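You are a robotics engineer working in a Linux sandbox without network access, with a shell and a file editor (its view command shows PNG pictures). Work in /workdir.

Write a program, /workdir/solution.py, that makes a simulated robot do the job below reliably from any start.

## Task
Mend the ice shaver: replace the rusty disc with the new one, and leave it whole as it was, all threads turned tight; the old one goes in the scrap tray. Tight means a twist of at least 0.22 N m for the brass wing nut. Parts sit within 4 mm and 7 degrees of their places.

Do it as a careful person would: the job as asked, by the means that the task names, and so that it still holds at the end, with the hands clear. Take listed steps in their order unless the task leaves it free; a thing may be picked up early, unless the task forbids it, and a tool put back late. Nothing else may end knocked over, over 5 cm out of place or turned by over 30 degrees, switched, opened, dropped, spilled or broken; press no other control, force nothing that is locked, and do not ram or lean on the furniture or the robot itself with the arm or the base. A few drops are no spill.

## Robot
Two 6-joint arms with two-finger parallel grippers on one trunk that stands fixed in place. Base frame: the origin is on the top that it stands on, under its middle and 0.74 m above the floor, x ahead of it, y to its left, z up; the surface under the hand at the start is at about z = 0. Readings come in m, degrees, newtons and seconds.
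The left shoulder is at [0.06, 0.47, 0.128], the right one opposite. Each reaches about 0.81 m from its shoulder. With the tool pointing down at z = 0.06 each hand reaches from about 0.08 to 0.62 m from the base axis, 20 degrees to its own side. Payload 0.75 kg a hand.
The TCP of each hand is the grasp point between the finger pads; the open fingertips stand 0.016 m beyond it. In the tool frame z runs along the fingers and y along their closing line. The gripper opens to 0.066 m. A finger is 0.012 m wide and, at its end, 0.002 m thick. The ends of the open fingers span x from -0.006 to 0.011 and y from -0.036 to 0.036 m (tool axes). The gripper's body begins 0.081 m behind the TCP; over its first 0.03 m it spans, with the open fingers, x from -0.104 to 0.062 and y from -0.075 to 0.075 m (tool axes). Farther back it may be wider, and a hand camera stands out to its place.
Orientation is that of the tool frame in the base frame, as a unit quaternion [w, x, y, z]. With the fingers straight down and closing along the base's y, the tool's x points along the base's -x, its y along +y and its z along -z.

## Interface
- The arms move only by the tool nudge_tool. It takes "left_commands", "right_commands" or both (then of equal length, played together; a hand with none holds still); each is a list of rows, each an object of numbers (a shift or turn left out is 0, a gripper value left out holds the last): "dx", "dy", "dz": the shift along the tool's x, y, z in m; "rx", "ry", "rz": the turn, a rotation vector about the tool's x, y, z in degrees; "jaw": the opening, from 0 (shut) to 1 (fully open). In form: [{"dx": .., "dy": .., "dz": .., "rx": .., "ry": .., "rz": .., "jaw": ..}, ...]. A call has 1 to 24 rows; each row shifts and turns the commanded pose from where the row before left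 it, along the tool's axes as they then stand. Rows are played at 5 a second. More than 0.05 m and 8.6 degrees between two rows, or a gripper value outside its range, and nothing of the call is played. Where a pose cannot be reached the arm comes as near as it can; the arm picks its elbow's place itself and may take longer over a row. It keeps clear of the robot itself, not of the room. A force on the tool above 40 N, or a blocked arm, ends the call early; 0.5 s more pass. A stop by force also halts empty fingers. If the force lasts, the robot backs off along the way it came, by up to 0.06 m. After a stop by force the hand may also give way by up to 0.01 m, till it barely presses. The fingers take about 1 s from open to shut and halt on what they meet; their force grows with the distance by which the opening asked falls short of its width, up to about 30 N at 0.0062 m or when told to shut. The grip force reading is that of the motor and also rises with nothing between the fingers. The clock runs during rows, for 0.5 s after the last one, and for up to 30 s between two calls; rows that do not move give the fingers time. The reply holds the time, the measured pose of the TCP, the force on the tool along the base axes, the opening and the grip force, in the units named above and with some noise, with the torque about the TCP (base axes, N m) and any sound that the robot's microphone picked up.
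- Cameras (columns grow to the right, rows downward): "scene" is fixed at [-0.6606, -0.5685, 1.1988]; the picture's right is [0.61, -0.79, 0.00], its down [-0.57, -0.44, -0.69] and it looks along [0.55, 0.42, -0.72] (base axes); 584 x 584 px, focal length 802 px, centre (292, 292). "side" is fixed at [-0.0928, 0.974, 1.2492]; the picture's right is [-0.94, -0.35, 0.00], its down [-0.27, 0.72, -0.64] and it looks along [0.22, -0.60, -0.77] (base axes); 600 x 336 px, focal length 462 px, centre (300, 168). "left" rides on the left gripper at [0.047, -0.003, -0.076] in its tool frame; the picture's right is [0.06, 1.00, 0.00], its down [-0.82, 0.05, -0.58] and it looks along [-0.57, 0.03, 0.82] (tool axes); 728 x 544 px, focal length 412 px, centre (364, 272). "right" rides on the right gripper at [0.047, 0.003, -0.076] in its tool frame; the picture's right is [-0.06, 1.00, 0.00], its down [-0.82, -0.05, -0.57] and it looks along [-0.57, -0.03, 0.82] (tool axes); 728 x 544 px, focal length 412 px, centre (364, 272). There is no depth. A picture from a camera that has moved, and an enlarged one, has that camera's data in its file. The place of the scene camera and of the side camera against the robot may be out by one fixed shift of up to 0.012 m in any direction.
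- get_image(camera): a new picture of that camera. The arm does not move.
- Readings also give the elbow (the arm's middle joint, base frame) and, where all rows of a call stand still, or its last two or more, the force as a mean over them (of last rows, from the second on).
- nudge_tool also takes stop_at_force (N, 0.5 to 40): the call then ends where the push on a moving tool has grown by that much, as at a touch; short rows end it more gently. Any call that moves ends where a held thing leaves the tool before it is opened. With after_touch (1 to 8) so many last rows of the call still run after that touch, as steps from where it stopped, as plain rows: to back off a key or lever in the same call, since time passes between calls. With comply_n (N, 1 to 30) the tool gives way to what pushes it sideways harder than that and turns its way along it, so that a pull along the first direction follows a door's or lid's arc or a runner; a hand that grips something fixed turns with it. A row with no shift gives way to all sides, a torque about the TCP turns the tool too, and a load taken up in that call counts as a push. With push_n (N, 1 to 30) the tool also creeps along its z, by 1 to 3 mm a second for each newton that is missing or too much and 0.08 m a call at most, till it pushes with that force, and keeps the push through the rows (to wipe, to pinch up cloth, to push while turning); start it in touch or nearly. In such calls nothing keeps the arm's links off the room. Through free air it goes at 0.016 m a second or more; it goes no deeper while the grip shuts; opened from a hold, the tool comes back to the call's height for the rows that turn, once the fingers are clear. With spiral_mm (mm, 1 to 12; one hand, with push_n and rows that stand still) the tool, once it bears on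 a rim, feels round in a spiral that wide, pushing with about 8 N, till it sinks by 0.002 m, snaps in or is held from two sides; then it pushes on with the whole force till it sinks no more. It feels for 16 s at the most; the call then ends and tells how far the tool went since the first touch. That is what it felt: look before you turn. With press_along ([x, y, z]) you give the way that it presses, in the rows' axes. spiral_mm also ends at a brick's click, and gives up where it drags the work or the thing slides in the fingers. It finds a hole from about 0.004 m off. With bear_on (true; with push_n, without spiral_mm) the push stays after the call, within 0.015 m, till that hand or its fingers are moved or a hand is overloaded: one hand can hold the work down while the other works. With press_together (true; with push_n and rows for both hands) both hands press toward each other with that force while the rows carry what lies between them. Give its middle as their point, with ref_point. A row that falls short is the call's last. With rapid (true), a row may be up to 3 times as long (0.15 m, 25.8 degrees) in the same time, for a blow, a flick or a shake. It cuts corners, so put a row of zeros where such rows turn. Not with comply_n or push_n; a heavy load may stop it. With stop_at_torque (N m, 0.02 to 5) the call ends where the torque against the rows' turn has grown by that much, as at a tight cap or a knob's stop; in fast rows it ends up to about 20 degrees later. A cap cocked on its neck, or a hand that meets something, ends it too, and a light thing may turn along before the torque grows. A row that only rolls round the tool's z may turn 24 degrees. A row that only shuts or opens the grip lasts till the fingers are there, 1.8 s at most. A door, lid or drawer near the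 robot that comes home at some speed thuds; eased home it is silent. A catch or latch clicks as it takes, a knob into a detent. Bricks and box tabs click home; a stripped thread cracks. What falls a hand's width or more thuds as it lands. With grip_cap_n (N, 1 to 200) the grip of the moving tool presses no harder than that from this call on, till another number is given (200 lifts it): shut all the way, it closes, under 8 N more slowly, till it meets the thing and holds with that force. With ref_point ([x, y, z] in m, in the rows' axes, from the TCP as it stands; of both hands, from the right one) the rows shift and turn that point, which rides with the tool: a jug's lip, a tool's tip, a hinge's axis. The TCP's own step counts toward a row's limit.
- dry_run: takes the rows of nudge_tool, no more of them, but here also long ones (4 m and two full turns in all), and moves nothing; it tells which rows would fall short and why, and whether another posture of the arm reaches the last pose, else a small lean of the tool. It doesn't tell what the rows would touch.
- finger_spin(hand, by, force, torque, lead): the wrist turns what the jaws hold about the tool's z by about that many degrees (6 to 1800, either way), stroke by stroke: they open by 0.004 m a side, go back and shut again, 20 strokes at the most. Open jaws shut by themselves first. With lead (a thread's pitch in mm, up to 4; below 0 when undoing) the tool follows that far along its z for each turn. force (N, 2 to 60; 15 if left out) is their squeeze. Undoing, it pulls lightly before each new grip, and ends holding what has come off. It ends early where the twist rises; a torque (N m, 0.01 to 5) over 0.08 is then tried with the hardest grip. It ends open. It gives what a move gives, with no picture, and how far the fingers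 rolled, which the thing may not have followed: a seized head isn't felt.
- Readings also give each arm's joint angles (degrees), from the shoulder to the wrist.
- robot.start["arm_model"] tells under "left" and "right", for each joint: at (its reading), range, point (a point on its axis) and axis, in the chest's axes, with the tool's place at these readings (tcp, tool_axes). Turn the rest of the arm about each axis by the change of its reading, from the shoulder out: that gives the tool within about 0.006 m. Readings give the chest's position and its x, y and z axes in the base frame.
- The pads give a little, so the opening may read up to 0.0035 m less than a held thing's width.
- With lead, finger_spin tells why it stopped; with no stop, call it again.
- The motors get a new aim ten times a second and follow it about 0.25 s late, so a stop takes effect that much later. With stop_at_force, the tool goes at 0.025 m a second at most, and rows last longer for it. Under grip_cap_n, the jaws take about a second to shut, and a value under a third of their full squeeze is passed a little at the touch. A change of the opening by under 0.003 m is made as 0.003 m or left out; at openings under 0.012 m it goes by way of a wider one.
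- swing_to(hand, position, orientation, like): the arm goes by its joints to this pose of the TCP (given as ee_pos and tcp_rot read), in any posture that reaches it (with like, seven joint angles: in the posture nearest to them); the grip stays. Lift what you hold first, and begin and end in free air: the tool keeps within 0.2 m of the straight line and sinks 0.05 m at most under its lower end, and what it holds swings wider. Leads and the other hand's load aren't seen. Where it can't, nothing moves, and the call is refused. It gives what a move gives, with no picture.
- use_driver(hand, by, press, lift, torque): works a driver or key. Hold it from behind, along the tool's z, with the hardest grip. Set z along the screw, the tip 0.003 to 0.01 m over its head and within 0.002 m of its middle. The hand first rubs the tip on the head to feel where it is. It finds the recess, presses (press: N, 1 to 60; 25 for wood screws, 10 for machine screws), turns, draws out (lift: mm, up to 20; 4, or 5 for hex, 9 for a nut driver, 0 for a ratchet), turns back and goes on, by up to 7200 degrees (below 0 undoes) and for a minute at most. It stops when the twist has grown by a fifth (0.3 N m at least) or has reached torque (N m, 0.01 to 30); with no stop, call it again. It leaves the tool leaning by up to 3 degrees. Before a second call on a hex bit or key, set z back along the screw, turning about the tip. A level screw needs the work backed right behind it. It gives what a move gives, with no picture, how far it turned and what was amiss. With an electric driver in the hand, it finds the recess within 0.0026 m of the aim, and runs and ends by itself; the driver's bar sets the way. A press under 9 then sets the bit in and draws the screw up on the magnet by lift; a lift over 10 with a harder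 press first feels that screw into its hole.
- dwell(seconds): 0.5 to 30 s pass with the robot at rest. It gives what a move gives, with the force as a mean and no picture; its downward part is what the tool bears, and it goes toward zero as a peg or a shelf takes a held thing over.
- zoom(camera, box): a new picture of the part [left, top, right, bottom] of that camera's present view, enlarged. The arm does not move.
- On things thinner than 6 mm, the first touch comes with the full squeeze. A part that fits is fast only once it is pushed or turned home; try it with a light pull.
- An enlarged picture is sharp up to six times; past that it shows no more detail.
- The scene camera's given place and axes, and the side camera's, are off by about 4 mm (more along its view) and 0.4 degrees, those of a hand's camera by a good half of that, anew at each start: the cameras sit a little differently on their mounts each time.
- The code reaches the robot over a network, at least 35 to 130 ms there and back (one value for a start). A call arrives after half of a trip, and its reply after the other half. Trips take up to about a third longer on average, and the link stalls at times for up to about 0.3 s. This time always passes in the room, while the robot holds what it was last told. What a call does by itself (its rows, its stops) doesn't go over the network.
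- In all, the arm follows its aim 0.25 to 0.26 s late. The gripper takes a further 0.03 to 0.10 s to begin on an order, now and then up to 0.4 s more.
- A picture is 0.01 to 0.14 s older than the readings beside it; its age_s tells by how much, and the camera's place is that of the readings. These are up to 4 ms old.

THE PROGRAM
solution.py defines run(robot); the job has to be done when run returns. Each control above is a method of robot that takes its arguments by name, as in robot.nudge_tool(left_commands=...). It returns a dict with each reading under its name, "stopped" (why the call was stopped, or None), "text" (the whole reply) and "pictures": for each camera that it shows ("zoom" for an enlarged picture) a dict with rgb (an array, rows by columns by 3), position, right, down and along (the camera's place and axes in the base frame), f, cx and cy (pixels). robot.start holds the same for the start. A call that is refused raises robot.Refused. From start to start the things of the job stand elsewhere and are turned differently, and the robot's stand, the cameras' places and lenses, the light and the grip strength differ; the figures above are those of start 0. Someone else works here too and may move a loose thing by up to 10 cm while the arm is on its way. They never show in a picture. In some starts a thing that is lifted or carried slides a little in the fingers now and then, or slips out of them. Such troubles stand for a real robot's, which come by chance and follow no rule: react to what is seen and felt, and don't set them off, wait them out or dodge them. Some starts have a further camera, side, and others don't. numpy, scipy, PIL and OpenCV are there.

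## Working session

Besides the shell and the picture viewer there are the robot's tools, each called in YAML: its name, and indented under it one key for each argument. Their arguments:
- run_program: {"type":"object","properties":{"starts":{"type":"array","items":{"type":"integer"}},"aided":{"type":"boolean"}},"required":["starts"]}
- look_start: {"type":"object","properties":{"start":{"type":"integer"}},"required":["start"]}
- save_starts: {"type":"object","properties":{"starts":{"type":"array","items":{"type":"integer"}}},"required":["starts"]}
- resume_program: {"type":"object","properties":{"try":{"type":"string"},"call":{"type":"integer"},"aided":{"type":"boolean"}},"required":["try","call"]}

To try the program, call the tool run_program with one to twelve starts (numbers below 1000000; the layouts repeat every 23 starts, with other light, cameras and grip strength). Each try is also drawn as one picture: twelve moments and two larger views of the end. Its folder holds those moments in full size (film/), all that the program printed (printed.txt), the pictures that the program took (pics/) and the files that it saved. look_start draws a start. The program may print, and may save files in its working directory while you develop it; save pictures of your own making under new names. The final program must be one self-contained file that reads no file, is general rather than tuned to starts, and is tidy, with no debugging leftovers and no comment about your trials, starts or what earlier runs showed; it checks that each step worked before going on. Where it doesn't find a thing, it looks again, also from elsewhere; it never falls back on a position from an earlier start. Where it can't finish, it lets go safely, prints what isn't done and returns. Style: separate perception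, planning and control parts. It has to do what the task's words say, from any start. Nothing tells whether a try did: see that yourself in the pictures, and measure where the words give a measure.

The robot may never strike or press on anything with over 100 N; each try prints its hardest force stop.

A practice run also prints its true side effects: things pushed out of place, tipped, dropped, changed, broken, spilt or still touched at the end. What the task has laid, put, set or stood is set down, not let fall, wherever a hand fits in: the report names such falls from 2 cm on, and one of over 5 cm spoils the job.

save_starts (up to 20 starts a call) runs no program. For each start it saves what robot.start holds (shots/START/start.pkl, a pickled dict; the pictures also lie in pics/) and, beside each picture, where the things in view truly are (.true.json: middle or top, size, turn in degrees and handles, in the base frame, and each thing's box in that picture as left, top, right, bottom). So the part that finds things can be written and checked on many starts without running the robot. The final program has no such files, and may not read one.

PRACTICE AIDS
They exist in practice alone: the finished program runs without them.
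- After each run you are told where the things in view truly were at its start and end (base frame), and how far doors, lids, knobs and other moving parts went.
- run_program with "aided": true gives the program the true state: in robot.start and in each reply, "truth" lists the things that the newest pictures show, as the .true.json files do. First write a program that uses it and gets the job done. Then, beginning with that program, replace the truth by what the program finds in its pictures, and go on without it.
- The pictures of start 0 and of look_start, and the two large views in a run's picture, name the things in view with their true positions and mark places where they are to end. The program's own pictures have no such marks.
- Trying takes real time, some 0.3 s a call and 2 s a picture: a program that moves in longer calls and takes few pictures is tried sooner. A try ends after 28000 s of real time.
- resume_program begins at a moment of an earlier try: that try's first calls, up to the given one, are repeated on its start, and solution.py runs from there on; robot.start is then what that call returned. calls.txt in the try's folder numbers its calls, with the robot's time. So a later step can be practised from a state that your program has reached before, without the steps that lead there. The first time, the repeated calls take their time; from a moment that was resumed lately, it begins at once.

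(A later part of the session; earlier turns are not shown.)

```bash
cd /workdir && wc -l src/*.py && cat src/00_head.py src/10_geom.py src/15_chain.py src/20_shapes.py
```

```text
    28 src/00_head.py
   198 src/10_geom.py
    48 src/15_chain.py
   243 src/20_shapes.py
   343 src/30_vision.py
    75 src/40_calib.py
   258 src/45_bench.py
   237 src/50_plan.py
   228 src/60_arm.py
   387 src/70_worker.py
   200 src/80_job.py
  2245 total
"""Replace the rusty disc of a hand-cranked ice shaver.

The left hand takes the shaver apart, lays the parts out on the table, fits the
new disc and builds everything up again; the right hand bins the old disc.
The arms' readings are too coarse for these fits, so each grip and each fit is
guided by the hand's camera: drawings of the parts are matched to its pictures.

Sections: geometry, drawings, perception, planning, control, the job.
Lengths are in metres, angles in degrees, and a pose is a 4 x 4 matrix.
"""
import copy
from collections import namedtuple
from contextlib import suppress
from dataclasses import dataclass
from functools import cache, partial
from itertools import product

import cv2
import numpy as np
from scipy.spatial import ConvexHull
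from scipy.spatial.transform import Rotation

MM = 0.001
UP = np.array([0.0, 0.0, 1.0])


class Failure(Exception):
    """A step did not work."""


# =============================================================================
# Geometry
# =============================================================================

def turn(vector):
    """Rotation matrix of a rotation vector."""
    return cv2.Rodrigues(np.radians(np.asarray(vector, float)))[0]


def turn_vector(matrix):
    return Rotation.from_matrix(matrix).as_rotvec(degrees=True)


def pose(position=(0, 0, 0), rotation=None, yaw=0.0):
    result = np.eye(4)
    result[:3, :3] = turn(yaw * UP) if rotation is None else rotation
    result[:3, 3] = position
    return result


def down(yaw, lean=0.0):
    """The tool pointing down, or leaning, with its camera looking along yaw."""
    return turn(yaw * UP) @ turn([0, -lean, 0]) @ np.diag([-1.0, 1, -1])


def inverse(frame):
    return pose(-frame[:3, :3].T @ frame[:3, 3], frame[:3, :3].T)


def apply(frame, points):
    return np.asarray(points) @ frame[:3, :3].T + frame[:3, 3]


def shifted(frame, offset):
    return pose(offset) @ frame


def raised(frame, height):
    return shifted(frame, height * UP)


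def motion(twist, pivot):
    """The rigid motion that turns by twist[3:] about pivot and shifts by twist[:3]."""
    rotation = turn(twist[3:])
    return pose(pivot + twist[:3] - rotation @ pivot, rotation)


def difference(goal, frame):
    """Shift and turn, along the world's axes, that take frame to goal."""
    return np.r_[goal[:3, 3] - frame[:3, 3], turn_vector(goal[:3, :3] @ frame[:3, :3].T)]


def yaw_of(frame):
    return float(np.degrees(np.arctan2(frame[1, 0] - frame[0, 1], frame[0, 0] + frame[1, 1])))


def heading_of(tool):
    return yaw_of(tool @ np.diag([-1, 1, -1, 1]))


def tilt_of(frame):
    return float(np.degrees(np.arccos(np.clip(frame[2, 2], -1, 1))))


def position(frame):
    return frame[:3, 3]


def height_of(frame):
    return float(frame[2, 3])


def wrap(angle, period=360.0):
    return (angle + period / 2) % period - period / 2


def norm(vector):
    return float(np.linalg.norm(vector))


def unit(vectors):
    return vectors / np.maximum(np.linalg.norm(vectors, axis=-1, keepdims=True), 1e-12)


def grid(centre, reach, step):
    """Points on a level square grid, within reach of centre."""
    ticks = np.arange(-int(reach / step), int(reach / step) + 1) * step
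    offsets = np.stack(np.meshgrid(ticks, ticks, 0.0), -1).reshape(-1, 3)
    return centre + offsets[np.linalg.norm(offsets, axis=1) <= reach * 1.01]


def sample_segments(starts, ends, spacing):
    """Points and directions at about even spacing along straight segments."""
    spans = ends - starts
    counts = np.maximum(1, np.round(np.linalg.norm(spans, axis=1) / spacing)).astype(int)
    index = np.repeat(np.arange(len(counts)), counts)
    rank = np.arange(counts.sum()) - np.repeat(np.cumsum(counts) - counts, counts)
    share = (rank + 0.5) / counts[index]
    return starts[index] + share[:, None] * spans[index], unit(spans)[index]


class Hull:
    """A convex solid, given by its corners."""

    def __init__(self, corners, material, trust=1.0):
        self.corners = np.asarray(corners, float)
        self.material, self.trust = material, trust
        hull = ConvexHull(self.corners)
        self.planes = hull.equations[np.unique(hull.equations.round(5), axis=0, return_index=True)[1]]
        pairs = set()
        for facet, neighbours in enumerate(hull.neighbors):
            for corner, other in enumerate(neighbours):
                if hull.equations[facet, :3] @ hull.equations[other, :3] < 0.99:
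                    pairs.add(tuple(sorted(np.delete(hull.simplices[facet], corner))))
        self.pairs = np.array(sorted(pairs))
        self.centre = (self.corners.min(0) + self.corners.max(0)) / 2
        self.radius = np.linalg.norm(self.corners - self.centre, axis=1).max()

    def edges(self, eye, spacing):
        return sample_segments(self.corners[self.pairs[:, 0]], self.corners[self.pairs[:, 1]], spacing)

    def hit(self, eye, rays):
        """Distance to the solid along each ray (inf for a miss) and the normal there."""
        slope = rays @ self.planes[:, :3].T + 1e-15
        reach = -(self.planes[:, :3] @ eye + self.planes[:, 3]) / slope
        entries = np.where(slope < 0, reach, -np.inf)
        entry, leave = entries.max(1), np.where(slope > 0, reach, np.inf).min(1)
        return np.where((entry < leave) & (entry > 0), entry, np.inf), self.planes[entries.argmax(1), :3]


class Tube:
    """An upright cylinder, optionally bored, and optionally slotted along x."""

    def __init__(self, outer, low, high, material, inner=0.0, at=(0, 0), slot=0.0, trust=1.0):
        self.outer, self.inner, self.low, self.high, self.slot = outer, inner, low, high, slot
        self.material, self.trust = material, trust
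        self.at = np.array([at[0], at[1], 0.0])
        self.centre = self.at + UP * (low + high) / 2
        self.radius = np.hypot(outer, (high - low) / 2)
        ring = np.radians(np.arange(0, 360, 22.5))
        self.corners = self.at + np.array([[outer * np.cos(a), outer * np.sin(a), z]
                                           for a in ring for z in (low, high)])

    def edges(self, eye, spacing):
        points, tangents, starts, ends = [], [], [], []
        for radius in (self.outer, self.inner)[:1 + (self.inner > 0)]:
            count = max(12, int(2 * np.pi * radius / spacing))
            angle = (np.arange(count) + 0.5) * 2 * np.pi / count
            angle = angle[np.abs(radius * np.sin(angle)) >= self.slot / 2]
            for z in (self.low, self.high):
                points.append(np.c_[radius * np.cos(angle), radius * np.sin(angle), np.full(len(angle), z)])
                tangents.append(np.c_[-np.sin(angle), np.cos(angle), 0 * angle])
        x, y, _ = eye - self.at
        if np.hypot(x, y) > self.outer * 1.02:
            for side in (-1, 1):
                angle = np.arctan2(y, x) + side * np.arccos(self.outer / np.hypot(x, y))
                rim = (self.outer + 2e-5) * np.array([np.cos(angle), np.sin(angle), 0])
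                if abs(rim[1]) >= self.slot / 2:
                    starts.append(rim + self.low * UP)
                    ends.append(rim + self.high * UP)
        if self.slot:
            near, far = (np.sqrt(r ** 2 - self.slot ** 2 / 4) for r in (self.inner, self.outer))
            for sx in (-1, 1):
                for sy in (-1, 1):
                    face = [[sx * r, sy * self.slot / 2, z] for r, z in
                            ((near, self.low), (far, self.low), (far, self.high), (near, self.high))]
                    starts += face
                    ends += face[1:] + face[:1]
        if starts:
            straight = sample_segments(np.array(starts), np.array(ends), spacing)
            points.append(straight[0])
            tangents.append(straight[1])
        return np.vstack(points) + self.at, np.vstack(tangents)

    def hit(self, eye, rays):
        eye = eye - self.at
        flat = (rays[:, :2] ** 2).sum(1) + 1e-15
        middle = -(rays[:, :2] @ eye[:2]) / flat
        miss = eye[:2] @ eye[:2] - middle ** 2 * flat
        with np.errstate(invalid="ignore"):
            options = [(np.where(rays[:, 2] < 0, self.high, self.low) - eye[2]) / (rays[:, 2] + 1e-15),
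                       middle - np.sqrt((self.outer ** 2 - miss) / flat),
                       middle + np.sqrt((self.inner ** 2 - miss) / flat)]
            if self.slot:
                options.append((np.sign(rays[:, 1]) * self.slot / 2 - eye[1]) / (rays[:, 1] + 1e-15))
            reach = np.array(options)
            spots = eye + reach[..., None] * rays
            radius = np.hypot(spots[..., 0], spots[..., 1])
            solid = ((reach > 0) & (radius < self.outer + 1e-7) & (radius > self.inner - 1e-7)
                     & (spots[..., 2] > self.low - 1e-7) & (spots[..., 2] < self.high + 1e-7)
                     & (np.abs(spots[..., 1]) > self.slot / 2 - 1e-7))
        reach = np.where(solid, reach, np.inf)
        face, each = reach.argmin(0), np.arange(len(rays))
        outward = unit(np.nan_to_num(spots[face, each]) * [1, 1, 0])
        normals = np.array([-np.sign(rays) * UP, outward, -outward, -np.sign(rays) * [0, 1, 0]])
        return reach[face, each], normals[face, each]


class Chain:
    """The six joints of an arm, as the robot itself reckons them."""

    JOINTS = [0, 1, 3, 4, 5, 6]

    def __init__(self, model, chest):
        self.rest = np.array(model["at"])[self.JOINTS]
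        self.limits = np.array(model["range"])[self.JOINTS].T + [[4], [-4]]
        self.points = np.array(model["point"])[self.JOINTS] + chest
        self.axes = unit(np.array(model["axis"])[self.JOINTS])
        self.tip = pose(model["tcp"] + chest, Rotation.from_matrix(np.transpose(model["tool_axes"])).as_matrix())

    def links(self, joints):
        """The tool's pose, and a point on each joint's axis with that axis."""
        frame, points, axes = np.eye(4), [], []
        for point, axis, angle in zip(self.points, self.axes, joints - self.rest):
            points.append(apply(frame, point))
            axes.append(frame[:3, :3] @ axis)
            frame = frame @ motion(np.r_[0, 0, 0, axis * angle], point)
        return frame @ self.tip, np.array(points), np.array(axes)

    def tool(self, joints):
        return self.links(joints)[0]


WEIGHTS = np.repeat([1 / MM, 1.0], 3)


def twists(points, axes, at):
    """The shift of a point and the turn, per degree of each joint."""
    return np.r_[np.radians(np.cross(axes, at - points)).T, axes.T]


def solve_joints(links, goal, joints, limits=(-np.inf, np.inf)):
    """The joint angles near the given ones that reach goal; at a limit, the lean gives way."""
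    for _ in range(20):
        tool, points, axes = links(joints)
        matrix, miss = WEIGHTS[:, None] * twists(points, axes, tool[:3, 3]), WEIGHTS * difference(goal, tool)
        free = np.ones(6, bool)
        for _ in range(2):
            step = np.linalg.solve(matrix.T @ matrix * np.outer(free, free) + 1e-3 * np.eye(6), free * (matrix.T @ miss))
            free &= ~((joints <= limits[0]) & (step < 0) | (joints >= limits[1]) & (step > 0))
        joints = np.clip(joints + step / max(1, np.abs(step).max() / 25), *limits)
        if np.abs(step).max() < 0.02:
            break
    return joints


# =============================================================================
# Drawings of the things and of the robot
# =============================================================================

WOOD, RED, DARK, WHITE, STEEL, BRASS, RUST, BROWN, HOLE, GREEN, FINGER = range(11)
COLOURS = np.array([(195, 155, 95), (145, 28, 28), (45, 43, 42), (190, 185, 170), (150, 148, 142),
                    (190, 150, 35), (120, 80, 55), (85, 40, 20), (0, 0, 0), (50, 125, 80), (18, 17, 15)], float)

# Mean and spread of log(red / green), log(green / blue) and log(green), against the table's wood.
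TINTS = {WOOD: ((0, 0, -0.15), (0.05, 0.06, 0.4)), RED: ((1.0, -0.25, -1.2), (0.27, 0.14, 0.6)),
         DARK: ((-0.14, -0.32, -1.5), (0.12, 0.13, 0.4)), WHITE: ((-0.16, -0.35, 0.1), (0.06, 0.07, 0.45)),
         STEEL: ((-0.16, -0.35, 0), (0.06, 0.07, 0.45)), BRASS: ((0.2, 0.75, -0.7), (0.3, 0.25, 0.9)),
         RUST: ((0.35, 0.04, -0.85), (0.08, 0.13, 0.45)), GREEN: ((-0.65, -0.1, -0.3), (0.08, 0.08, 0.45))}


def expected_contrast():
    """Direction of the colour change between two materials; zero where gloss makes it unsure."""
    table = unit(COLOURS[None] - COLOURS[:, None])
    unsure = [(STEEL, WHITE), (BRASS, WOOD), (STEEL, BRASS), (DARK, FINGER), (DARK, BROWN), (RED, BROWN)]
    for one, other in unsure + [(HOLE, material) for material in range(len(COLOURS))]:
        table[one, other] = table[other, one] = 0
    for grey in (STEEL, WHITE):
        table[WOOD, grey] = unit(np.array([-0.6, -0.1, 0.8]))
        table[grey, WOOD] = -table[WOOD, grey]
    return table


def expected_clarity():
    """How far an edge between two materials can be relied on."""
    table = 1 - 0.6 * np.eye(len(COLOURS))
    table[FINGER, FINGER] = 0
    table[FINGER, DARK] = table[DARK, FINGER] = 0.3
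    return table


CONTRAST, CLARITY = expected_contrast(), expected_clarity()


def box(xs, ys, zs, material, trust=1.0):
    return Hull([(x, y, z) for x in xs for y in ys for z in zs], material, trust)


def block(xs, ys, zs, material, trust=1.0):
    """A box, in millimetres."""
    return box(*(np.array(span) * MM for span in (xs, ys, zs)), material, trust)


def lathe(outer, low, high, material, inner=0.0, at=(0, 0), slot=0.0, trust=1.0):
    """A tube, in millimetres."""
    return Tube(outer * MM, low * MM, high * MM, material, inner * MM, np.array(at) * MM, slot * MM, trust)


SIDES = (-1, 1)
POST = 78
TRAY_FLOOR = 4 * MM


def draw_frame():
    solids = [block((46.1, 64.3), (-65, 65), (0, 5.8), RED), lathe(66, 70.5, 81.5, RED, inner=44.1),
              lathe(60.1, 81.5, 93.9, RED, inner=51.9, slot=18), lathe(44, 52, 70.4, STEEL, trust=0)]
    for s in SIDES:
        solids += [block((-64.5, 64.5), (s * 65, s * 97.7), (0, 6), RED),
                   block((-13.5, 13.5), (s * 64, s * 89.9), (6, 81.2), RED),
                   lathe(8.8, 81.2, 150, RED, at=(0, s * POST)), lathe(3.7, 150, 166.5, STEEL, at=(0, s * POST)),
                   lathe(3, 166.5, 169.2, STEEL, at=(0, s * POST))]
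        solids += [lathe(4.5, 6, 6.5, STEEL, at=(t * 47.5, s * 81.5)) for t in SIDES]
    return solids


def draw_disc(material):
    solids = [lathe(50, 0, 4, material), lathe(8, 4, 17.2, material)]
    solids += [block((s * 49, s * 60), (-5.7, 5.7), (0, 4), material) for s in SIDES]
    blade = block((12.9, 41), (3.9, 5.9), (3, 4.1), HOLE).corners
    return solids + [Hull(blade @ turn((9.35 + angle) * UP).T, HOLE) for angle in range(0, 360, 60)]


def draw_drum():
    return [lathe(50.1, 0, 51.8, WHITE, inner=46)] + [
        lathe(50.2, z - 0.9, z + 0.9, DARK, inner=49) for z in (15, 37)]


def draw_spindle():
    solids = [lathe(44.6, 9, 13, STEEL), lathe(6, 13, 93, STEEL), block((-3.55, 3.55), (-3.55, 3.55), (93, 108.9), STEEL)]
    return solids + [lathe(2, 0, 9, STEEL, at=turn(angle * UP)[:2, 0] * 30, trust=0) for angle in range(0, 360, 90)]


def draw_bar():
    return [block((-13.9, 13.9), (-91.9, 91.9), (0, 11.9), RED), lathe(12.6, 11.9, 26.1, BRASS, inner=7.3)] + [
        lathe(4.8, 11.8, 12, HOLE, at=(0, s * POST)) for s in SIDES]


def draw_nut():
    wing = [(6, 1.9), (16.85, 7.75), (19.8, 15.35), (16.9, 22.4), (11.05, 21.6), (6, 9)]
    return [lathe(8.1, 0, 10.7, BRASS, inner=4.8)] + [
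        Hull(np.array([(t * 1.7, s * y, z) for y, z in wing for t in SIDES]) * MM, BRASS) for s in SIDES]


def draw_wheel():
    solids = [lathe(49.9, 2, 11.4, DARK, inner=40.3), lathe(7.8, 11.4, 38.5, BROWN, at=(0, -41.9), trust=0.3)]
    for s in SIDES:
        solids += [block((s * 4.45, s * 13.5), (-13.5, 13.5), (0, 17.6), DARK),
                   block((-4.45, 4.45), (s * 4.45, s * 13.5), (0, 17.6), DARK),
                   block((s * 13.5, s * 41), (-4.5, 4.5), (4, 9.2), DARK),
                   block((-4.5, 4.5), (s * 13.5, s * 41), (4, 9.2), DARK)]
    return solids


def draw_finger(side):
    """One finger in the tool's axes, with the jaws shut."""
    blade = [(x, y, z) for x, z in ((8.4, 16.1), (-1.7, 16.0)) for y in (0, 1.5)]
    blade += [(x, y, z) for x, z in ((20.5, -45.2), (-23.6, -45.8)) for y in (6.07, 29)]
    root = [(x, y, z) for y in (5.5, 24) for x, z in ((25, -45), (30, -49), (32, -57), (30, -72), (-17, -72), (-17, -45))]
    return [Hull(np.array(corners) * [1, side, 1] * MM, FINGER, trust) for corners, trust in ((blade, 1), (root, 0))]


def draw_tray():
    solids = [block((-72, 72), (-77, 77), (0, TRAY_FLOOR / MM), GREEN, trust=0)]
    for s in SIDES:
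        solids += [block((s * 72, s * 75), (-70, 70), (0, 22), GREEN), block((-65, 65), (s * 77, s * 80), (0, 22), GREEN)]
    return solids


def draw_leaflet():
    def prism(section, half, trust):
        return Hull(np.array([(x, s * half, z) for x, z in section for s in SIDES]) * MM, WHITE, trust)
    return [prism([(-96, 1), (-95, 0), (57, 264), (58, 263)], 210, 1), prism([(-94, 0), (96, 0), (57, 258)], 205, 0)]


def draw_mast():
    """The camera mast, in the base frame."""
    pole = [lathe(24, z, z + 1, DARK, at=(x, 0)).corners for x, z in ((-3, 80), (-168, 580))]
    return [lathe(46, 0, 45, STEEL, trust=0), lathe(36, 45, 90, DARK, trust=0), Hull(np.vstack(pole), DARK, 0)]


def draw_limbs(joints):
    """An arm's links, between the given points."""
    knob = block((-28, 28), (-28, 28), (-28, 28), DARK).corners
    return [Hull(np.vstack([knob + one, knob + other]), DARK, 0) for one, other in zip(joints, joints[1:])]


FRAME = draw_frame()
FINGERS = {side: draw_finger(side) for side in SIDES}
PALM = [block((-25, 25), (-75, 75), (-110, -79), DARK, 0), block((-104, -25), (-32, 32), (-120, -81), DARK, 0),
        block((25, 63), (-20, 20), (-110, -72), DARK, 0)]
PEDESTAL = [lathe(106, 0, 90, DARK, trust=0), lathe(62, 90, 160, DARK, trust=0),
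            block((-230, 0), (-80, 80), (0, 97), DARK, trust=0)]  # as wide as the robot keeps clear of it

HEADING = -90  # of the hand while it works on the shaver
STROKE = (-135, 45)  # the headings between which it turns a nut
PADS = np.array([3, 0, 12]) * MM  # where the fingers hold a part, in the tool's axes
OPENING = 0.066
PITCH = 1.2 * MM

Grip = namedtuple("Grip", "pose width")


def grips(spot, width, step, first=0):
    """Grips from above, every step degrees round a part, the best first; spot is the tool's place at heading 0."""
    turns = sorted(wrap(np.arange(0, 360, step)), key=lambda angle: (abs(wrap(angle, 180)), abs(angle)))
    return [Grip(pose(yaw=HEADING + first + angle) @ pose(np.array(spot) * MM, down(0)), width * MM) for angle in turns]


def leaning(upright, leans=(0, 15, -15, 30, -30)):
    """The same grips with the hand leaning about its pads."""
    return [Grip(raised(frame, 2 * MM * bool(lean)) @ motion(np.r_[0, 0, 0, 0, lean, 0], PADS), width)
            for lean in leans for frame, width in upright]


def carried_by(frame, some):
    return [Grip(frame @ grip.pose, grip.width) for grip in some]


def tipped(solids, angle):
    """The pose of a part that touches the table, turned about its y."""
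    rotation = turn([0, angle, 0])
    return pose(-min((solid.corners @ rotation[2]).min() for solid in solids) * UP, rotation)


@dataclass
class Part:
    solids: list
    period: float  # the span of turns in which it looks different
    home: np.ndarray = None  # its pose in the shaver
    entry: float = None  # its height over home where it comes free
    grips: list = None  # those with which it can be fitted
    spares: list = None  # grips that will do to lay it elsewhere
    mate: str = None  # the loose part that it has to meet on its way home
    gate: float = None  # the height by which it has met its mate
    rests: tuple = (pose(),)  # the poses in which it stays on the table, upright first
    stances: tuple = (pose(),)  # those in which it may be let go there, the best first
    righting: tuple = ()  # grips with which it can be stood up again


WHEEL, BAR, SPINDLE, DRUM = "hand wheel", "cross bar", "press spindle", "ice drum"
OLD_DISC, NEW_DISC, NUTS = "rusty disc", "new disc", ("left wing nut", "right wing nut")
SHAVER, TRAY, LEAFLET, MAST = "shaver's frame", "scrap tray", "leaflet", "mast"
STACK = (DRUM, SPINDLE, BAR, *NUTS, WHEEL)  # what lies over the disc, from the bottom up


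def describe_wheel():
    hub = partial(grips, (3, 0, 28), 26.4)
    return Part(draw_wheel(), 360, pose(0.185 * UP), 0.016, hub(180), leaning(hub(90)), SPINDLE, 0.009)


def describe_bar():
    middle = grips((3, 0, 19.5), 27.7, 180)
    along = [grip for y in (0, 20, -20, 40, -40) for grip in carried_by(pose((0, y * MM, 0)), leaning(middle))]
    return Part(draw_bar(), 180, pose(0.150 * UP), 0.051, middle, along, SPINDLE, 0.027)


def describe_spindle():
    square = grips((3, 0, 111.5), 7.5, 90)
    return Part(draw_spindle(), 90, pose(0.092 * UP), 0.046, square, leaning(square), DRUM, 0.028)


def describe_drum():
    wall = grips((3, 48.2, 50), 2.5, 15)
    return Part(draw_drum(), 15, pose(0.086 * UP), 0.008, wall, leaning(wall + grips((3, -48.2, 50), 2.5, 15)))


def describe_disc(material):
    boss = grips((3, 0, 23.5), 15.4, 15)
    return Part(draw_disc(material), 180, pose(0.082 * UP), 0.012, boss, leaning(boss))


def describe_nut(side):
    """A fallen nut is taken by the tips of its wings, with the hand leaning over to its top as far as it can."""
    solids = draw_nut()
    stances = [tipped(solids, angle) for angle in (0, 18, -18, 24, -24, 118.7)]
    body, tips = partial(grips, width=15.4, step=180), partial(grips, width=39.6, step=180, first=90)
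    standing = [grip for yaw in (0, 20, -20) for grip in body((3, 0, 19.5), first=yaw)] + tips((3, 0, 25))
    fallen, lying = stances[-1], carried_by(pose((13.5 * MM, 0, 0)), tips((3, 0, 17)))
    righting = carried_by(inverse(fallen), leaning(lying[:1], [42]) + leaning(lying[1:], [-52]))
    spares = leaning(standing) + carried_by(inverse(fallen), leaning(lying, (0, 20, -20, 40, -40)))
    return Part(solids, 180, pose((0, side * POST * MM, 0.1622)), 0.007, body((0, 0, 19.5)), spares,
                rests=(pose(), fallen), stances=stances, righting=righting)


PARTS = {WHEEL: describe_wheel(), BAR: describe_bar(), SPINDLE: describe_spindle(), DRUM: describe_drum(),
         OLD_DISC: describe_disc(RUST), NEW_DISC: describe_disc(STEEL), NUTS[0]: describe_nut(1),
         NUTS[1]: describe_nut(-1), TRAY: Part(draw_tray(), 180), LEAFLET: Part(draw_leaflet(), 90)}
```

```bash
cd /workdir && cat src/30_vision.py src/40_calib.py
```

```text
# =============================================================================
# Perception
# =============================================================================

class Picture:
    """One picture with its pinhole camera."""

    def __init__(self, data, camera=None):
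        self.rgb = data["rgb"].astype(np.float32)
        self.focal = float(data["f"])
        self.centre = np.array([data["cx"], data["cy"]]) - 0.5
        self.size = np.array(self.rgb.shape[1::-1])
        axes = Rotation.from_matrix(np.c_[data["right"], data["down"], data["along"]]).as_matrix()
        self.camera = pose(data["position"], axes) if camera is None else camera
        self._blurred, self._likeness = {}, {}

    @property
    def eye(self):
        return self.camera[:3, 3]

    def seen_from(self, camera):
        """The same picture with its camera at another pose."""
        other = copy.copy(self)
        other.camera = camera
        return other

    def project(self, points):
        local = (points - self.eye) @ self.camera[:3, :3]
        return self.centre + self.focal * local[..., :2] / np.maximum(local[..., 2:], 1e-4)

    def rays(self, pixels):
        local = np.c_[(pixels - self.centre) / self.focal, np.ones(len(pixels))]
        return unit(local @ self.camera[:3, :3].T)

    def shows(self, pixels, margin=3):
        return ((pixels > margin) & (pixels < self.size - 1 - margin)).all(-1)

    def colours(self, pixels, blur):
        """Colours at a two-dimensional array of pixel positions."""
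        if blur not in self._blurred:
            self._blurred[blur] = cv2.GaussianBlur(self.rgb, (0, 0), blur)
        return cv2.remap(self._blurred[blur], pixels.astype(np.float32), None,
                         cv2.INTER_LINEAR, borderMode=cv2.BORDER_REPLICATE)

    def likeness(self, material):
        """How much each pixel looks like a material (0 to 1), whatever the light."""
        if material not in self._likeness:
            red, green, blue = np.moveaxis(np.log(cv2.GaussianBlur(self.rgb, (0, 0), 0.8) + 8), -1, 0)
            tints = np.stack([red - green, green - blue, green], -1)
            wood = tints[::3, ::3][((tints > (0, 0.27, 4.2)) & (tints < (0.4, 0.7, 5.6))).all(-1)[::3, ::3]]
            mean, spread = TINTS[material]
            centre = mean + (np.median(wood, axis=0) if len(wood) > 500 else np.array([0.19, 0.4, 5.0]))
            distance = (((tints - centre) / spread) ** 2).sum(-1)
            self._likeness[material] = (1 / (1 + (distance / 6) ** 3)).astype(np.float32)
        return self._likeness[material]

    def pixel_grid(self, cell, margin=0):
        """The middles of square cells that tile the picture and a margin of cells round it."""
        columns, rows = (np.arange(-margin, count + margin) for count in self.size // cell)
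        return (np.stack(np.meshgrid(columns, rows), -1) + 0.5) * cell - 0.5


Body = namedtuple("Body", "solids pose")
Hits = namedtuple("Hits", "distance normal material")
Edges = namedtuple("Edges", "point normal contrast weight owner")
Support = namedtuple("Support", "share count")


def cast(bodies, eye, rays):
    """What each ray meets first."""
    distance = np.where(rays[:, 2] < -1e-3, -eye[2] / np.minimum(rays[:, 2], -1e-3), 5.0)
    normal = np.tile(UP, (len(rays), 1))
    material = np.full(len(rays), WOOD)
    for body in bodies:
        origin = apply(inverse(body.pose), eye)
        local = rays @ body.pose[:3, :3]
        offsets = np.array([solid.centre for solid in body.solids]) - origin
        reach = (offsets ** 2).sum(1) - np.array([solid.radius for solid in body.solids]) ** 2
        close = offsets @ local.T > np.where(reach > 0, np.sqrt(np.abs(reach)), -np.inf)[:, None]
        for solid, mask in zip(body.solids, close):
            index = np.flatnonzero(mask)
            if len(index):
                found, facing = solid.hit(origin, local[index])
                nearer = found < distance[index]
                index = index[nearer]
                distance[index], material[index] = found[nearer], solid.material
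                normal[index] = facing[nearer] @ body.pose[:3, :3].T
    return Hits(distance, normal, material)


def outline(picture, bodies, spacing):
    """Points along all edges of the bodies, with their directions, weights and owners."""
    rows = []
    for owner, body in enumerate(bodies):
        eye = apply(inverse(body.pose), picture.eye)
        for solid in body.solids:
            if solid.trust > 0:
                point, tangent = solid.edges(eye, spacing * norm(solid.centre - eye) / picture.focal)
                rows.append((apply(body.pose, point), tangent @ body.pose[:3, :3].T,
                             np.full(len(point), solid.trust), np.full(len(point), owner)))
    return [np.concatenate(column) for column in zip(*rows)]


def visible_edges(picture, bodies, others, spacing=5.0):
    """The edges of the bodies that the picture should show, and their index in the outline."""
    points, tangents, weights, owners = outline(picture, bodies, spacing)
    pixels = picture.project(points)
    along = (picture.project(points + 1e-4 * tangents) - pixels) / 1e-4
    depth = np.linalg.norm(points - picture.eye, axis=1)
    weights = weights * np.minimum(1, np.linalg.norm(along, axis=1) * depth / picture.focal)
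    scene = list(bodies) + list(others)
    index = np.flatnonzero(picture.shows(pixels))
    index = index[cast(scene, picture.eye, picture.rays(pixels[index])).distance > depth[index] - 0.3 * MM]
    normals = unit(along[index] @ [[0, 1], [-1, 0]])
    before, after = (cast(scene, picture.eye, picture.rays(pixels[index] + side * normals))
                     for side in (-1.5, 1.5))
    crease = (before.normal * after.normal).sum(1) < 0.7
    step = np.abs(before.distance - after.distance) > 5 * MM + 12 * depth[index] / picture.focal
    differs = before.material != after.material
    covered = np.minimum(before.distance, after.distance) < depth[index] - 12 * MM
    keep = (crease | step | differs) & ~covered
    weights = weights[index] * CLARITY[before.material, after.material]
    keep &= weights > 0
    edges = (points[index], normals, CONTRAST[before.material, after.material], weights, owners[index])
    return Edges(*(column[keep] for column in edges)), index[keep]


def edge_response(picture, pixels, edges, offsets, blur):
    """How much the picture looks like each edge, at offsets across it (0 to 1)."""
    step = offsets[1] - offsets[0]
    across = np.r_[offsets[0] - step, offsets, offsets[-1] + step]
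    line = pixels[:, None] + across[:, None] * edges.normal[:, None]
    sideways = 1.5 * edges.normal[:, None] @ [[0, 1], [-1, 0]]
    colours = sum(picture.colours(line + k * sideways, blur) for k in (-1, 0, 1)) / 3
    slope = (colours[:, 2:] - colours[:, :-2]) / (2 * step) * np.hypot(blur, 0.8)
    slope = slope / (colours.mean((1, 2))[:, None, None] + 40)
    size = np.linalg.norm(slope, axis=2)
    agreement = np.einsum("nsc,nc->ns", slope, edges.contrast) / (size + 1e-9)
    signed = np.abs(edges.contrast).sum(1, keepdims=True) > 0
    size = size * np.where(signed, np.clip(0.45 + 0.9 * agreement, 0.05, 1), 1)
    return size / (size + 0.07)


def edge_candidates(picture, edges, reach, count=4):
    """The likeliest offsets of each edge in the picture, and their strengths."""
    step = max(0.5, reach / 16)
    offsets = np.arange(-reach - step, reach + 1.5 * step, step)
    response = edge_response(picture, picture.project(edges.point), edges, offsets, max(0.6, step))
    left, middle, right = response[:, :-2], response[:, 1:-1], response[:, 2:]
    peaks = np.where((middle > left) & (middle >= right) & (middle > 0.16), middle, 0)
    exact = offsets[1:-1] + step * 0.5 * (left - right) / np.minimum(left - 2 * middle + right, -1e-6)
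    best = np.argsort(-peaks, axis=1)[:, :count]
    strength = np.take_along_axis(peaks, best, 1)
    return np.where(strength > 0, np.take_along_axis(exact, best, 1), 0), strength


def edge_jacobian(picture, edges, pivot):
    """Pixels that each edge moves across itself per unit of a twist about pivot."""
    local = (edges.point - picture.eye) @ picture.camera[:3, :3]
    gradient = np.c_[edges.normal, -(edges.normal * local[:, :2]).sum(1) / local[:, 2]]
    gradient = (gradient * picture.focal / local[:, 2:]) @ picture.camera[:3, :3].T
    return np.c_[gradient, np.radians(np.cross(edges.point - pivot, gradient))]


def weigh_candidates(misses, strength, width):
    """Soft choice among the candidates of each edge; weak or distant ones count for little."""
    likelihood = strength ** 2 * np.exp(-0.5 * (misses / width) ** 2)
    return likelihood / (likelihood.sum(1, keepdims=True) + 0.04)


class Mover:
    """Bodies and cameras that a fit may move as one.

    freedom is a 6 x n matrix; each column is a twist about pivot of one standard deviation.
    """

    def __init__(self, pivot, freedom, bodies=(), pictures=()):
        self.pivot, self.freedom = np.array(pivot, float), np.asarray(freedom, float)
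        self.bodies, self.pictures = list(bodies), list(pictures)
        self.amount = np.zeros(self.freedom.shape[1])
        self.spread = self.freedom @ self.freedom.T

    @property
    def motion(self):
        return motion(self.freedom @ self.amount, self.pivot)


def loose(shift, angle):
    """Freedom to shift and turn every way; each is one value or one for each axis."""
    return np.diag(np.r_[np.broadcast_to(shift, 3), np.broadcast_to(angle, 3)])


def moved(frame, movers):
    for mover in reversed(movers):
        frame = mover.motion @ frame
    return frame


def fit(pictures, scene, names, movers, reach=6.0):
    """Move the movers until the named bodies of the scene match the pictures.

    reach is how many pixels the first guess may be off.  Returns for each name the
    share of its edges that was found and how many were expected.
    """
    stages = [max(reach / 2 ** k, 2.5) for k in range(max(0, int(np.ceil(np.log2(reach / 2.5)))) + 1)]
    bounds = np.cumsum([len(mover.amount) for mover in movers])[:-1]
    for stage in stages + [2.5]:
        bodies = {name: Body(body.solids, moved(body.pose, [m for m in movers if name in m.bodies]))
                  for name, body in scene.items()}
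        rows = []
        for picture in pictures:
            view = picture.seen_from(moved(picture.camera, [m for m in movers if picture in m.pictures]))
            edges, _ = visible_edges(view, [bodies[name] for name in names],
                                     [body for name, body in bodies.items() if name not in names])
            if len(edges.point):
                blocks = []
                for mover in movers:
                    sign = np.array([(name in mover.bodies) - (picture in mover.pictures) for name in names])
                    jacobian = edge_jacobian(view, edges, apply(mover.motion, mover.pivot))
                    blocks.append(sign[edges.owner, None] * (jacobian @ mover.freedom))
                rows.append((np.hstack(blocks), *edge_candidates(view, edges, stage), edges.weight, edges.owner))
        if not rows:
            return {name: Support(0.0, 0.0) for name in names}
        jacobian, offsets, strength, weight, owner = map(np.concatenate, zip(*rows))
        amount = np.concatenate([mover.amount for mover in movers])
        change = np.zeros_like(amount)
        for width in np.geomspace(stage / 2, max(stage / 5, 0.6), 10):
            misses = offsets - (jacobian @ change)[:, None]
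            shares = weigh_candidates(misses, strength, width) * weight[:, None] / (width + 1.5) ** 2
            information = jacobian.T @ (jacobian * shares.sum(1)[:, None]) + np.eye(len(amount))
            change = np.linalg.solve(information, jacobian.T @ (shares * offsets).sum(1) - amount)
        covariance = np.linalg.inv(information)
        for mover, index in zip(movers, np.split(np.arange(len(amount)), bounds)):
            mover.amount = (amount + change)[index]
            mover.spread = mover.freedom @ covariance[np.ix_(index, index)] @ mover.freedom.T
    found = weight * (np.where(np.abs(misses) < 1.2, strength, 0).max(1) > 0.25)
    expected = [weight[owner == k].sum() for k in range(len(names))]
    return {name: Support(found[owner == k].sum() / (expected[k] + 1e-9), expected[k])
            for k, name in enumerate(names)}


def overall(supports):
    """The supports of several bodies taken together."""
    count = sum(support.count for support in supports)
    return Support(sum(support.share * support.count for support in supports) / (count + 1e-9), count)


def materials_at(picture, bodies, pixels):
    return cast(bodies, picture.eye, picture.rays(pixels.reshape(-1, 2))).material.reshape(pixels.shape[:2])


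def aim_at_red(picture, bodies, others, reach, cell=6):
    """Turn of the camera that lays the drawn red paint over the red in the picture."""
    margin = int(reach / cell) + 1
    inner, outer = picture.pixel_grid(cell), picture.pixel_grid(cell, margin)
    seen = cv2.resize(picture.likeness(RED), inner.shape[1::-1], interpolation=cv2.INTER_AREA)
    seen = (seen - 0.4) * (materials_at(picture, others, inner) == WOOD)
    drawn = materials_at(picture, bodies, outer) == RED
    scores = cv2.matchTemplate(cv2.GaussianBlur(np.float32(drawn), (0, 0), 1), np.float32(seen), cv2.TM_CCORR)
    shift = (margin - np.array(np.unravel_index(scores.argmax(), scores.shape))[::-1]) * cell
    middle = outer[drawn].mean(0) if drawn.any() else picture.centre
    drawn_ray, seen_ray = picture.rays(np.array([middle, middle + shift]))
    return motion(np.r_[0, 0, 0, np.degrees(np.cross(seen_ray, drawn_ray))], picture.eye)


def placed(frame, bodies):
    return [Body(body.solids, frame @ body.pose) for body in bodies]


def corners_of(bodies):
    return np.vstack([apply(body.pose, solid.corners) for body in bodies for solid in body.solids])


def centre_of(body):
    corners = corners_of([body])
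    return (corners.min(0) + corners.max(0)) / 2


def hidden_by(picture, bodies, rim=0):
    """The pixels that the bodies cover, with a rim of so many more."""
    covered = np.uint8(materials_at(picture, bodies, picture.pixel_grid(4)) != WOOD)
    covered = cv2.resize(covered, tuple(picture.size), interpolation=cv2.INTER_NEAREST)
    return cv2.dilate(covered, np.ones((2 * rim + 1, 2 * rim + 1))) > 0


class ColourSearch:
    """Looks for a thing by its colours, in the part of a picture that known bodies leave free."""

    def __init__(self, picture, known):
        self.picture, self.free = picture, ~hidden_by(picture, known)
        self.maps = {}

    def evidence(self, material, points):
        """Above zero where a point shows the material, below where it shows another, zero where it is hidden."""
        if material not in self.maps:
            self.maps[material] = np.pad(self.free * (self.picture.likeness(material) - 0.3), 1)
        pixels = np.clip(self.picture.project(points) + 1.5, 0, self.picture.size + 1).astype(int)
        return self.maps[material][pixels[..., 1], pixels[..., 0]]

    def scores(self, bodies, shifts, detail):
        """For each shift of the bodies: how well their colours match and differ from what is round them."""
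        picture = self.picture
        pixels = np.clip(picture.project(corners_of(bodies)), -picture.size, 2 * picture.size)
        low, high = pixels.min(0), pixels.max(0)
        ticks = np.linspace(1.15 * low - 0.15 * high, 1.15 * high - 0.15 * low, detail)
        rays = picture.rays(np.stack(np.meshgrid(*ticks.T), -1).reshape(-1, 2))
        hits = cast(bodies, picture.eye, rays)
        points = picture.eye + hits.distance[:, None] * rays
        inside = hits.material != WOOD
        size = 1 + 2 * (detail // 14)
        around = (cv2.dilate(np.uint8(inside).reshape(detail, detail), np.ones((size, size))).ravel() > 0) & ~inside
        if not around.any():
            return np.zeros(len(shifts))
        total = -self.evidence(np.bincount(hits.material[inside]).argmax(), points[around] + shifts[:, None]).mean(1)
        for material in TINTS.keys() & set(hits.material[inside]):
            own = self.evidence(material, points[hits.material == material] + shifts[:, None])
            total += 1.3 * own.sum(1) / inside.sum()
        return total

    def scan(self, thing, rests, places, detail):
        """The best score at each place, with the pose that gives it."""
        middle = places[np.linalg.norm(places - np.median(places, axis=0), axis=1).argmin()]
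        table = np.array([self.scores(placed(shifted(rest, middle), thing), places - middle, detail) for rest in rests])
        return table.max(0), [shifted(rests[best], place) for best, place in zip(table.argmax(0), places)]

    def candidates(self, thing, period, centre, reach, rest=np.eye(4)):
        """Up to three likely poses of a thing (bodies in its own axes) within reach of centre, the best first."""
        size = np.linalg.norm(corners_of(placed(rest, thing))[:, :2], axis=1).max()
        step = np.clip(size / 4, 6 * MM, 0.02)
        places = grid(centre * [1, 1, 0], reach, step)
        places = places[self.picture.shows(self.picture.project(places), -0.1 * self.picture.size[0])]
        found = []
        if len(places):
            coarse, fine = ([pose(yaw=yaw) @ rest for yaw in wrap(np.arange(0, period, by), period)] for by in (22.5, 7.5))
            scores, _ = self.scan(thing, coarse, places, 16)
            while len(found) < 3 and scores.max() > 0.2:
                peak = places[scores.argmax()]
                scores[np.linalg.norm(places - peak, axis=1) < size] = 0
                close, poses = self.scan(thing, fine, grid(peak, 1.34 * step, step / 3), 44)
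                found.append((close.max(), poses[close.argmax()]))
        return [frame for _, frame in sorted(found, key=lambda candidate: -candidate[0])]


class Calibration:
    """Where a hand and its camera truly are, in the shaver's axes, for given joint readings.

    It learns the joints' zero errors and sag, the robot's stand and the camera's
    mount from the pictures in which the shaver was found.
    """

    ZEROS, SAG, STAND, MOUNT = slice(0, 6), slice(6, 12), slice(12, 18), slice(18, 24)
    NOISE = np.diag(np.repeat([0.25 * MM, 0.07], 3) ** 2)

    def __init__(self, chain, mount):
        self.chain, self.first_mount, self.first_stand = chain, mount, np.eye(4)
        self.prior = np.diag(np.r_[np.full(6, 3.0), 0, 1, 1, 0, 2, 0, 0.012, 0.012, 1.5 * MM, 0.3, 0.3, 0.7,
                                   np.full(3, 2.2 * MM), np.full(3, 0.15)] ** 2 + 1e-12)
        self.values, self.spread = np.zeros(24), self.prior.copy()
        self.sightings = []

    @property
    def stand(self):
        """The pose of the robot's base."""
        return motion(self.values[self.STAND], np.zeros(3)) @ self.first_stand

    @property
    def mount(self):
        """The pose of the camera in the tool's axes."""
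        return motion(self.values[self.MOUNT], self.first_mount[:3, 3]) @ self.first_mount

    def set_mount(self, mount, spread):
        self.first_mount, self.values[self.MOUNT] = mount, 0
        self.prior[self.MOUNT, self.MOUNT] = spread + 0.5 * self.NOISE
        self.update()

    def levers(self, joints):
        """The lever of the hand's weight about each joint."""
        tool, points, axes = self.chain.links(joints)
        return (np.cross(apply(tool, [0, 0, -0.1]) - points, -UP) * axes).sum(1)

    def links(self, joints):
        tool, points, axes = self.chain.links(joints + self.values[self.ZEROS] + self.values[self.SAG] * self.levers(joints))
        stand = self.stand
        return stand @ tool, apply(stand, points), axes @ stand[:3, :3].T

    def tool(self, joints):
        return self.links(joints)[0]

    def camera(self, joints):
        return self.tool(joints) @ self.mount

    def sensitivity(self, joints):
        """The camera's pose, and its twist per unit of each value."""
        tool, points, axes = self.links(joints)
        camera = tool @ self.mount
        by_joint = twists(points, axes, camera[:3, 3])
        by_stand = np.c_[np.eye(6, 3), twists(self.values[self.STAND][:3], np.eye(3), camera[:3, 3])]
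        return camera, np.c_[by_joint, by_joint * self.levers(joints), by_stand, np.kron(np.eye(2), tool[:3, :3])]

    def learn(self, joints, camera, spread):
        self.sightings = self.sightings[:12] + self.sightings[12:][-24:] + [(joints, camera, spread + self.NOISE)]
        self.update()

    def update(self):
        """Fit the values to all sightings; those that disagree with the rest count for less."""
        for settled in (False, True, True):
            information = np.linalg.inv(self.prior)
            pull = -information @ self.values
            for joints, seen, spread in self.sightings:
                camera, matrix = self.sensitivity(joints)
                miss, weight = difference(seen, camera), np.linalg.inv(spread)
                if settled:
                    weight = weight / (1 + miss @ weight @ miss / 20)
                information, pull = information + matrix.T @ weight @ matrix, pull + matrix.T @ weight @ miss
            self.spread = np.linalg.inv(information)
            self.values = self.values + self.spread @ pull
```

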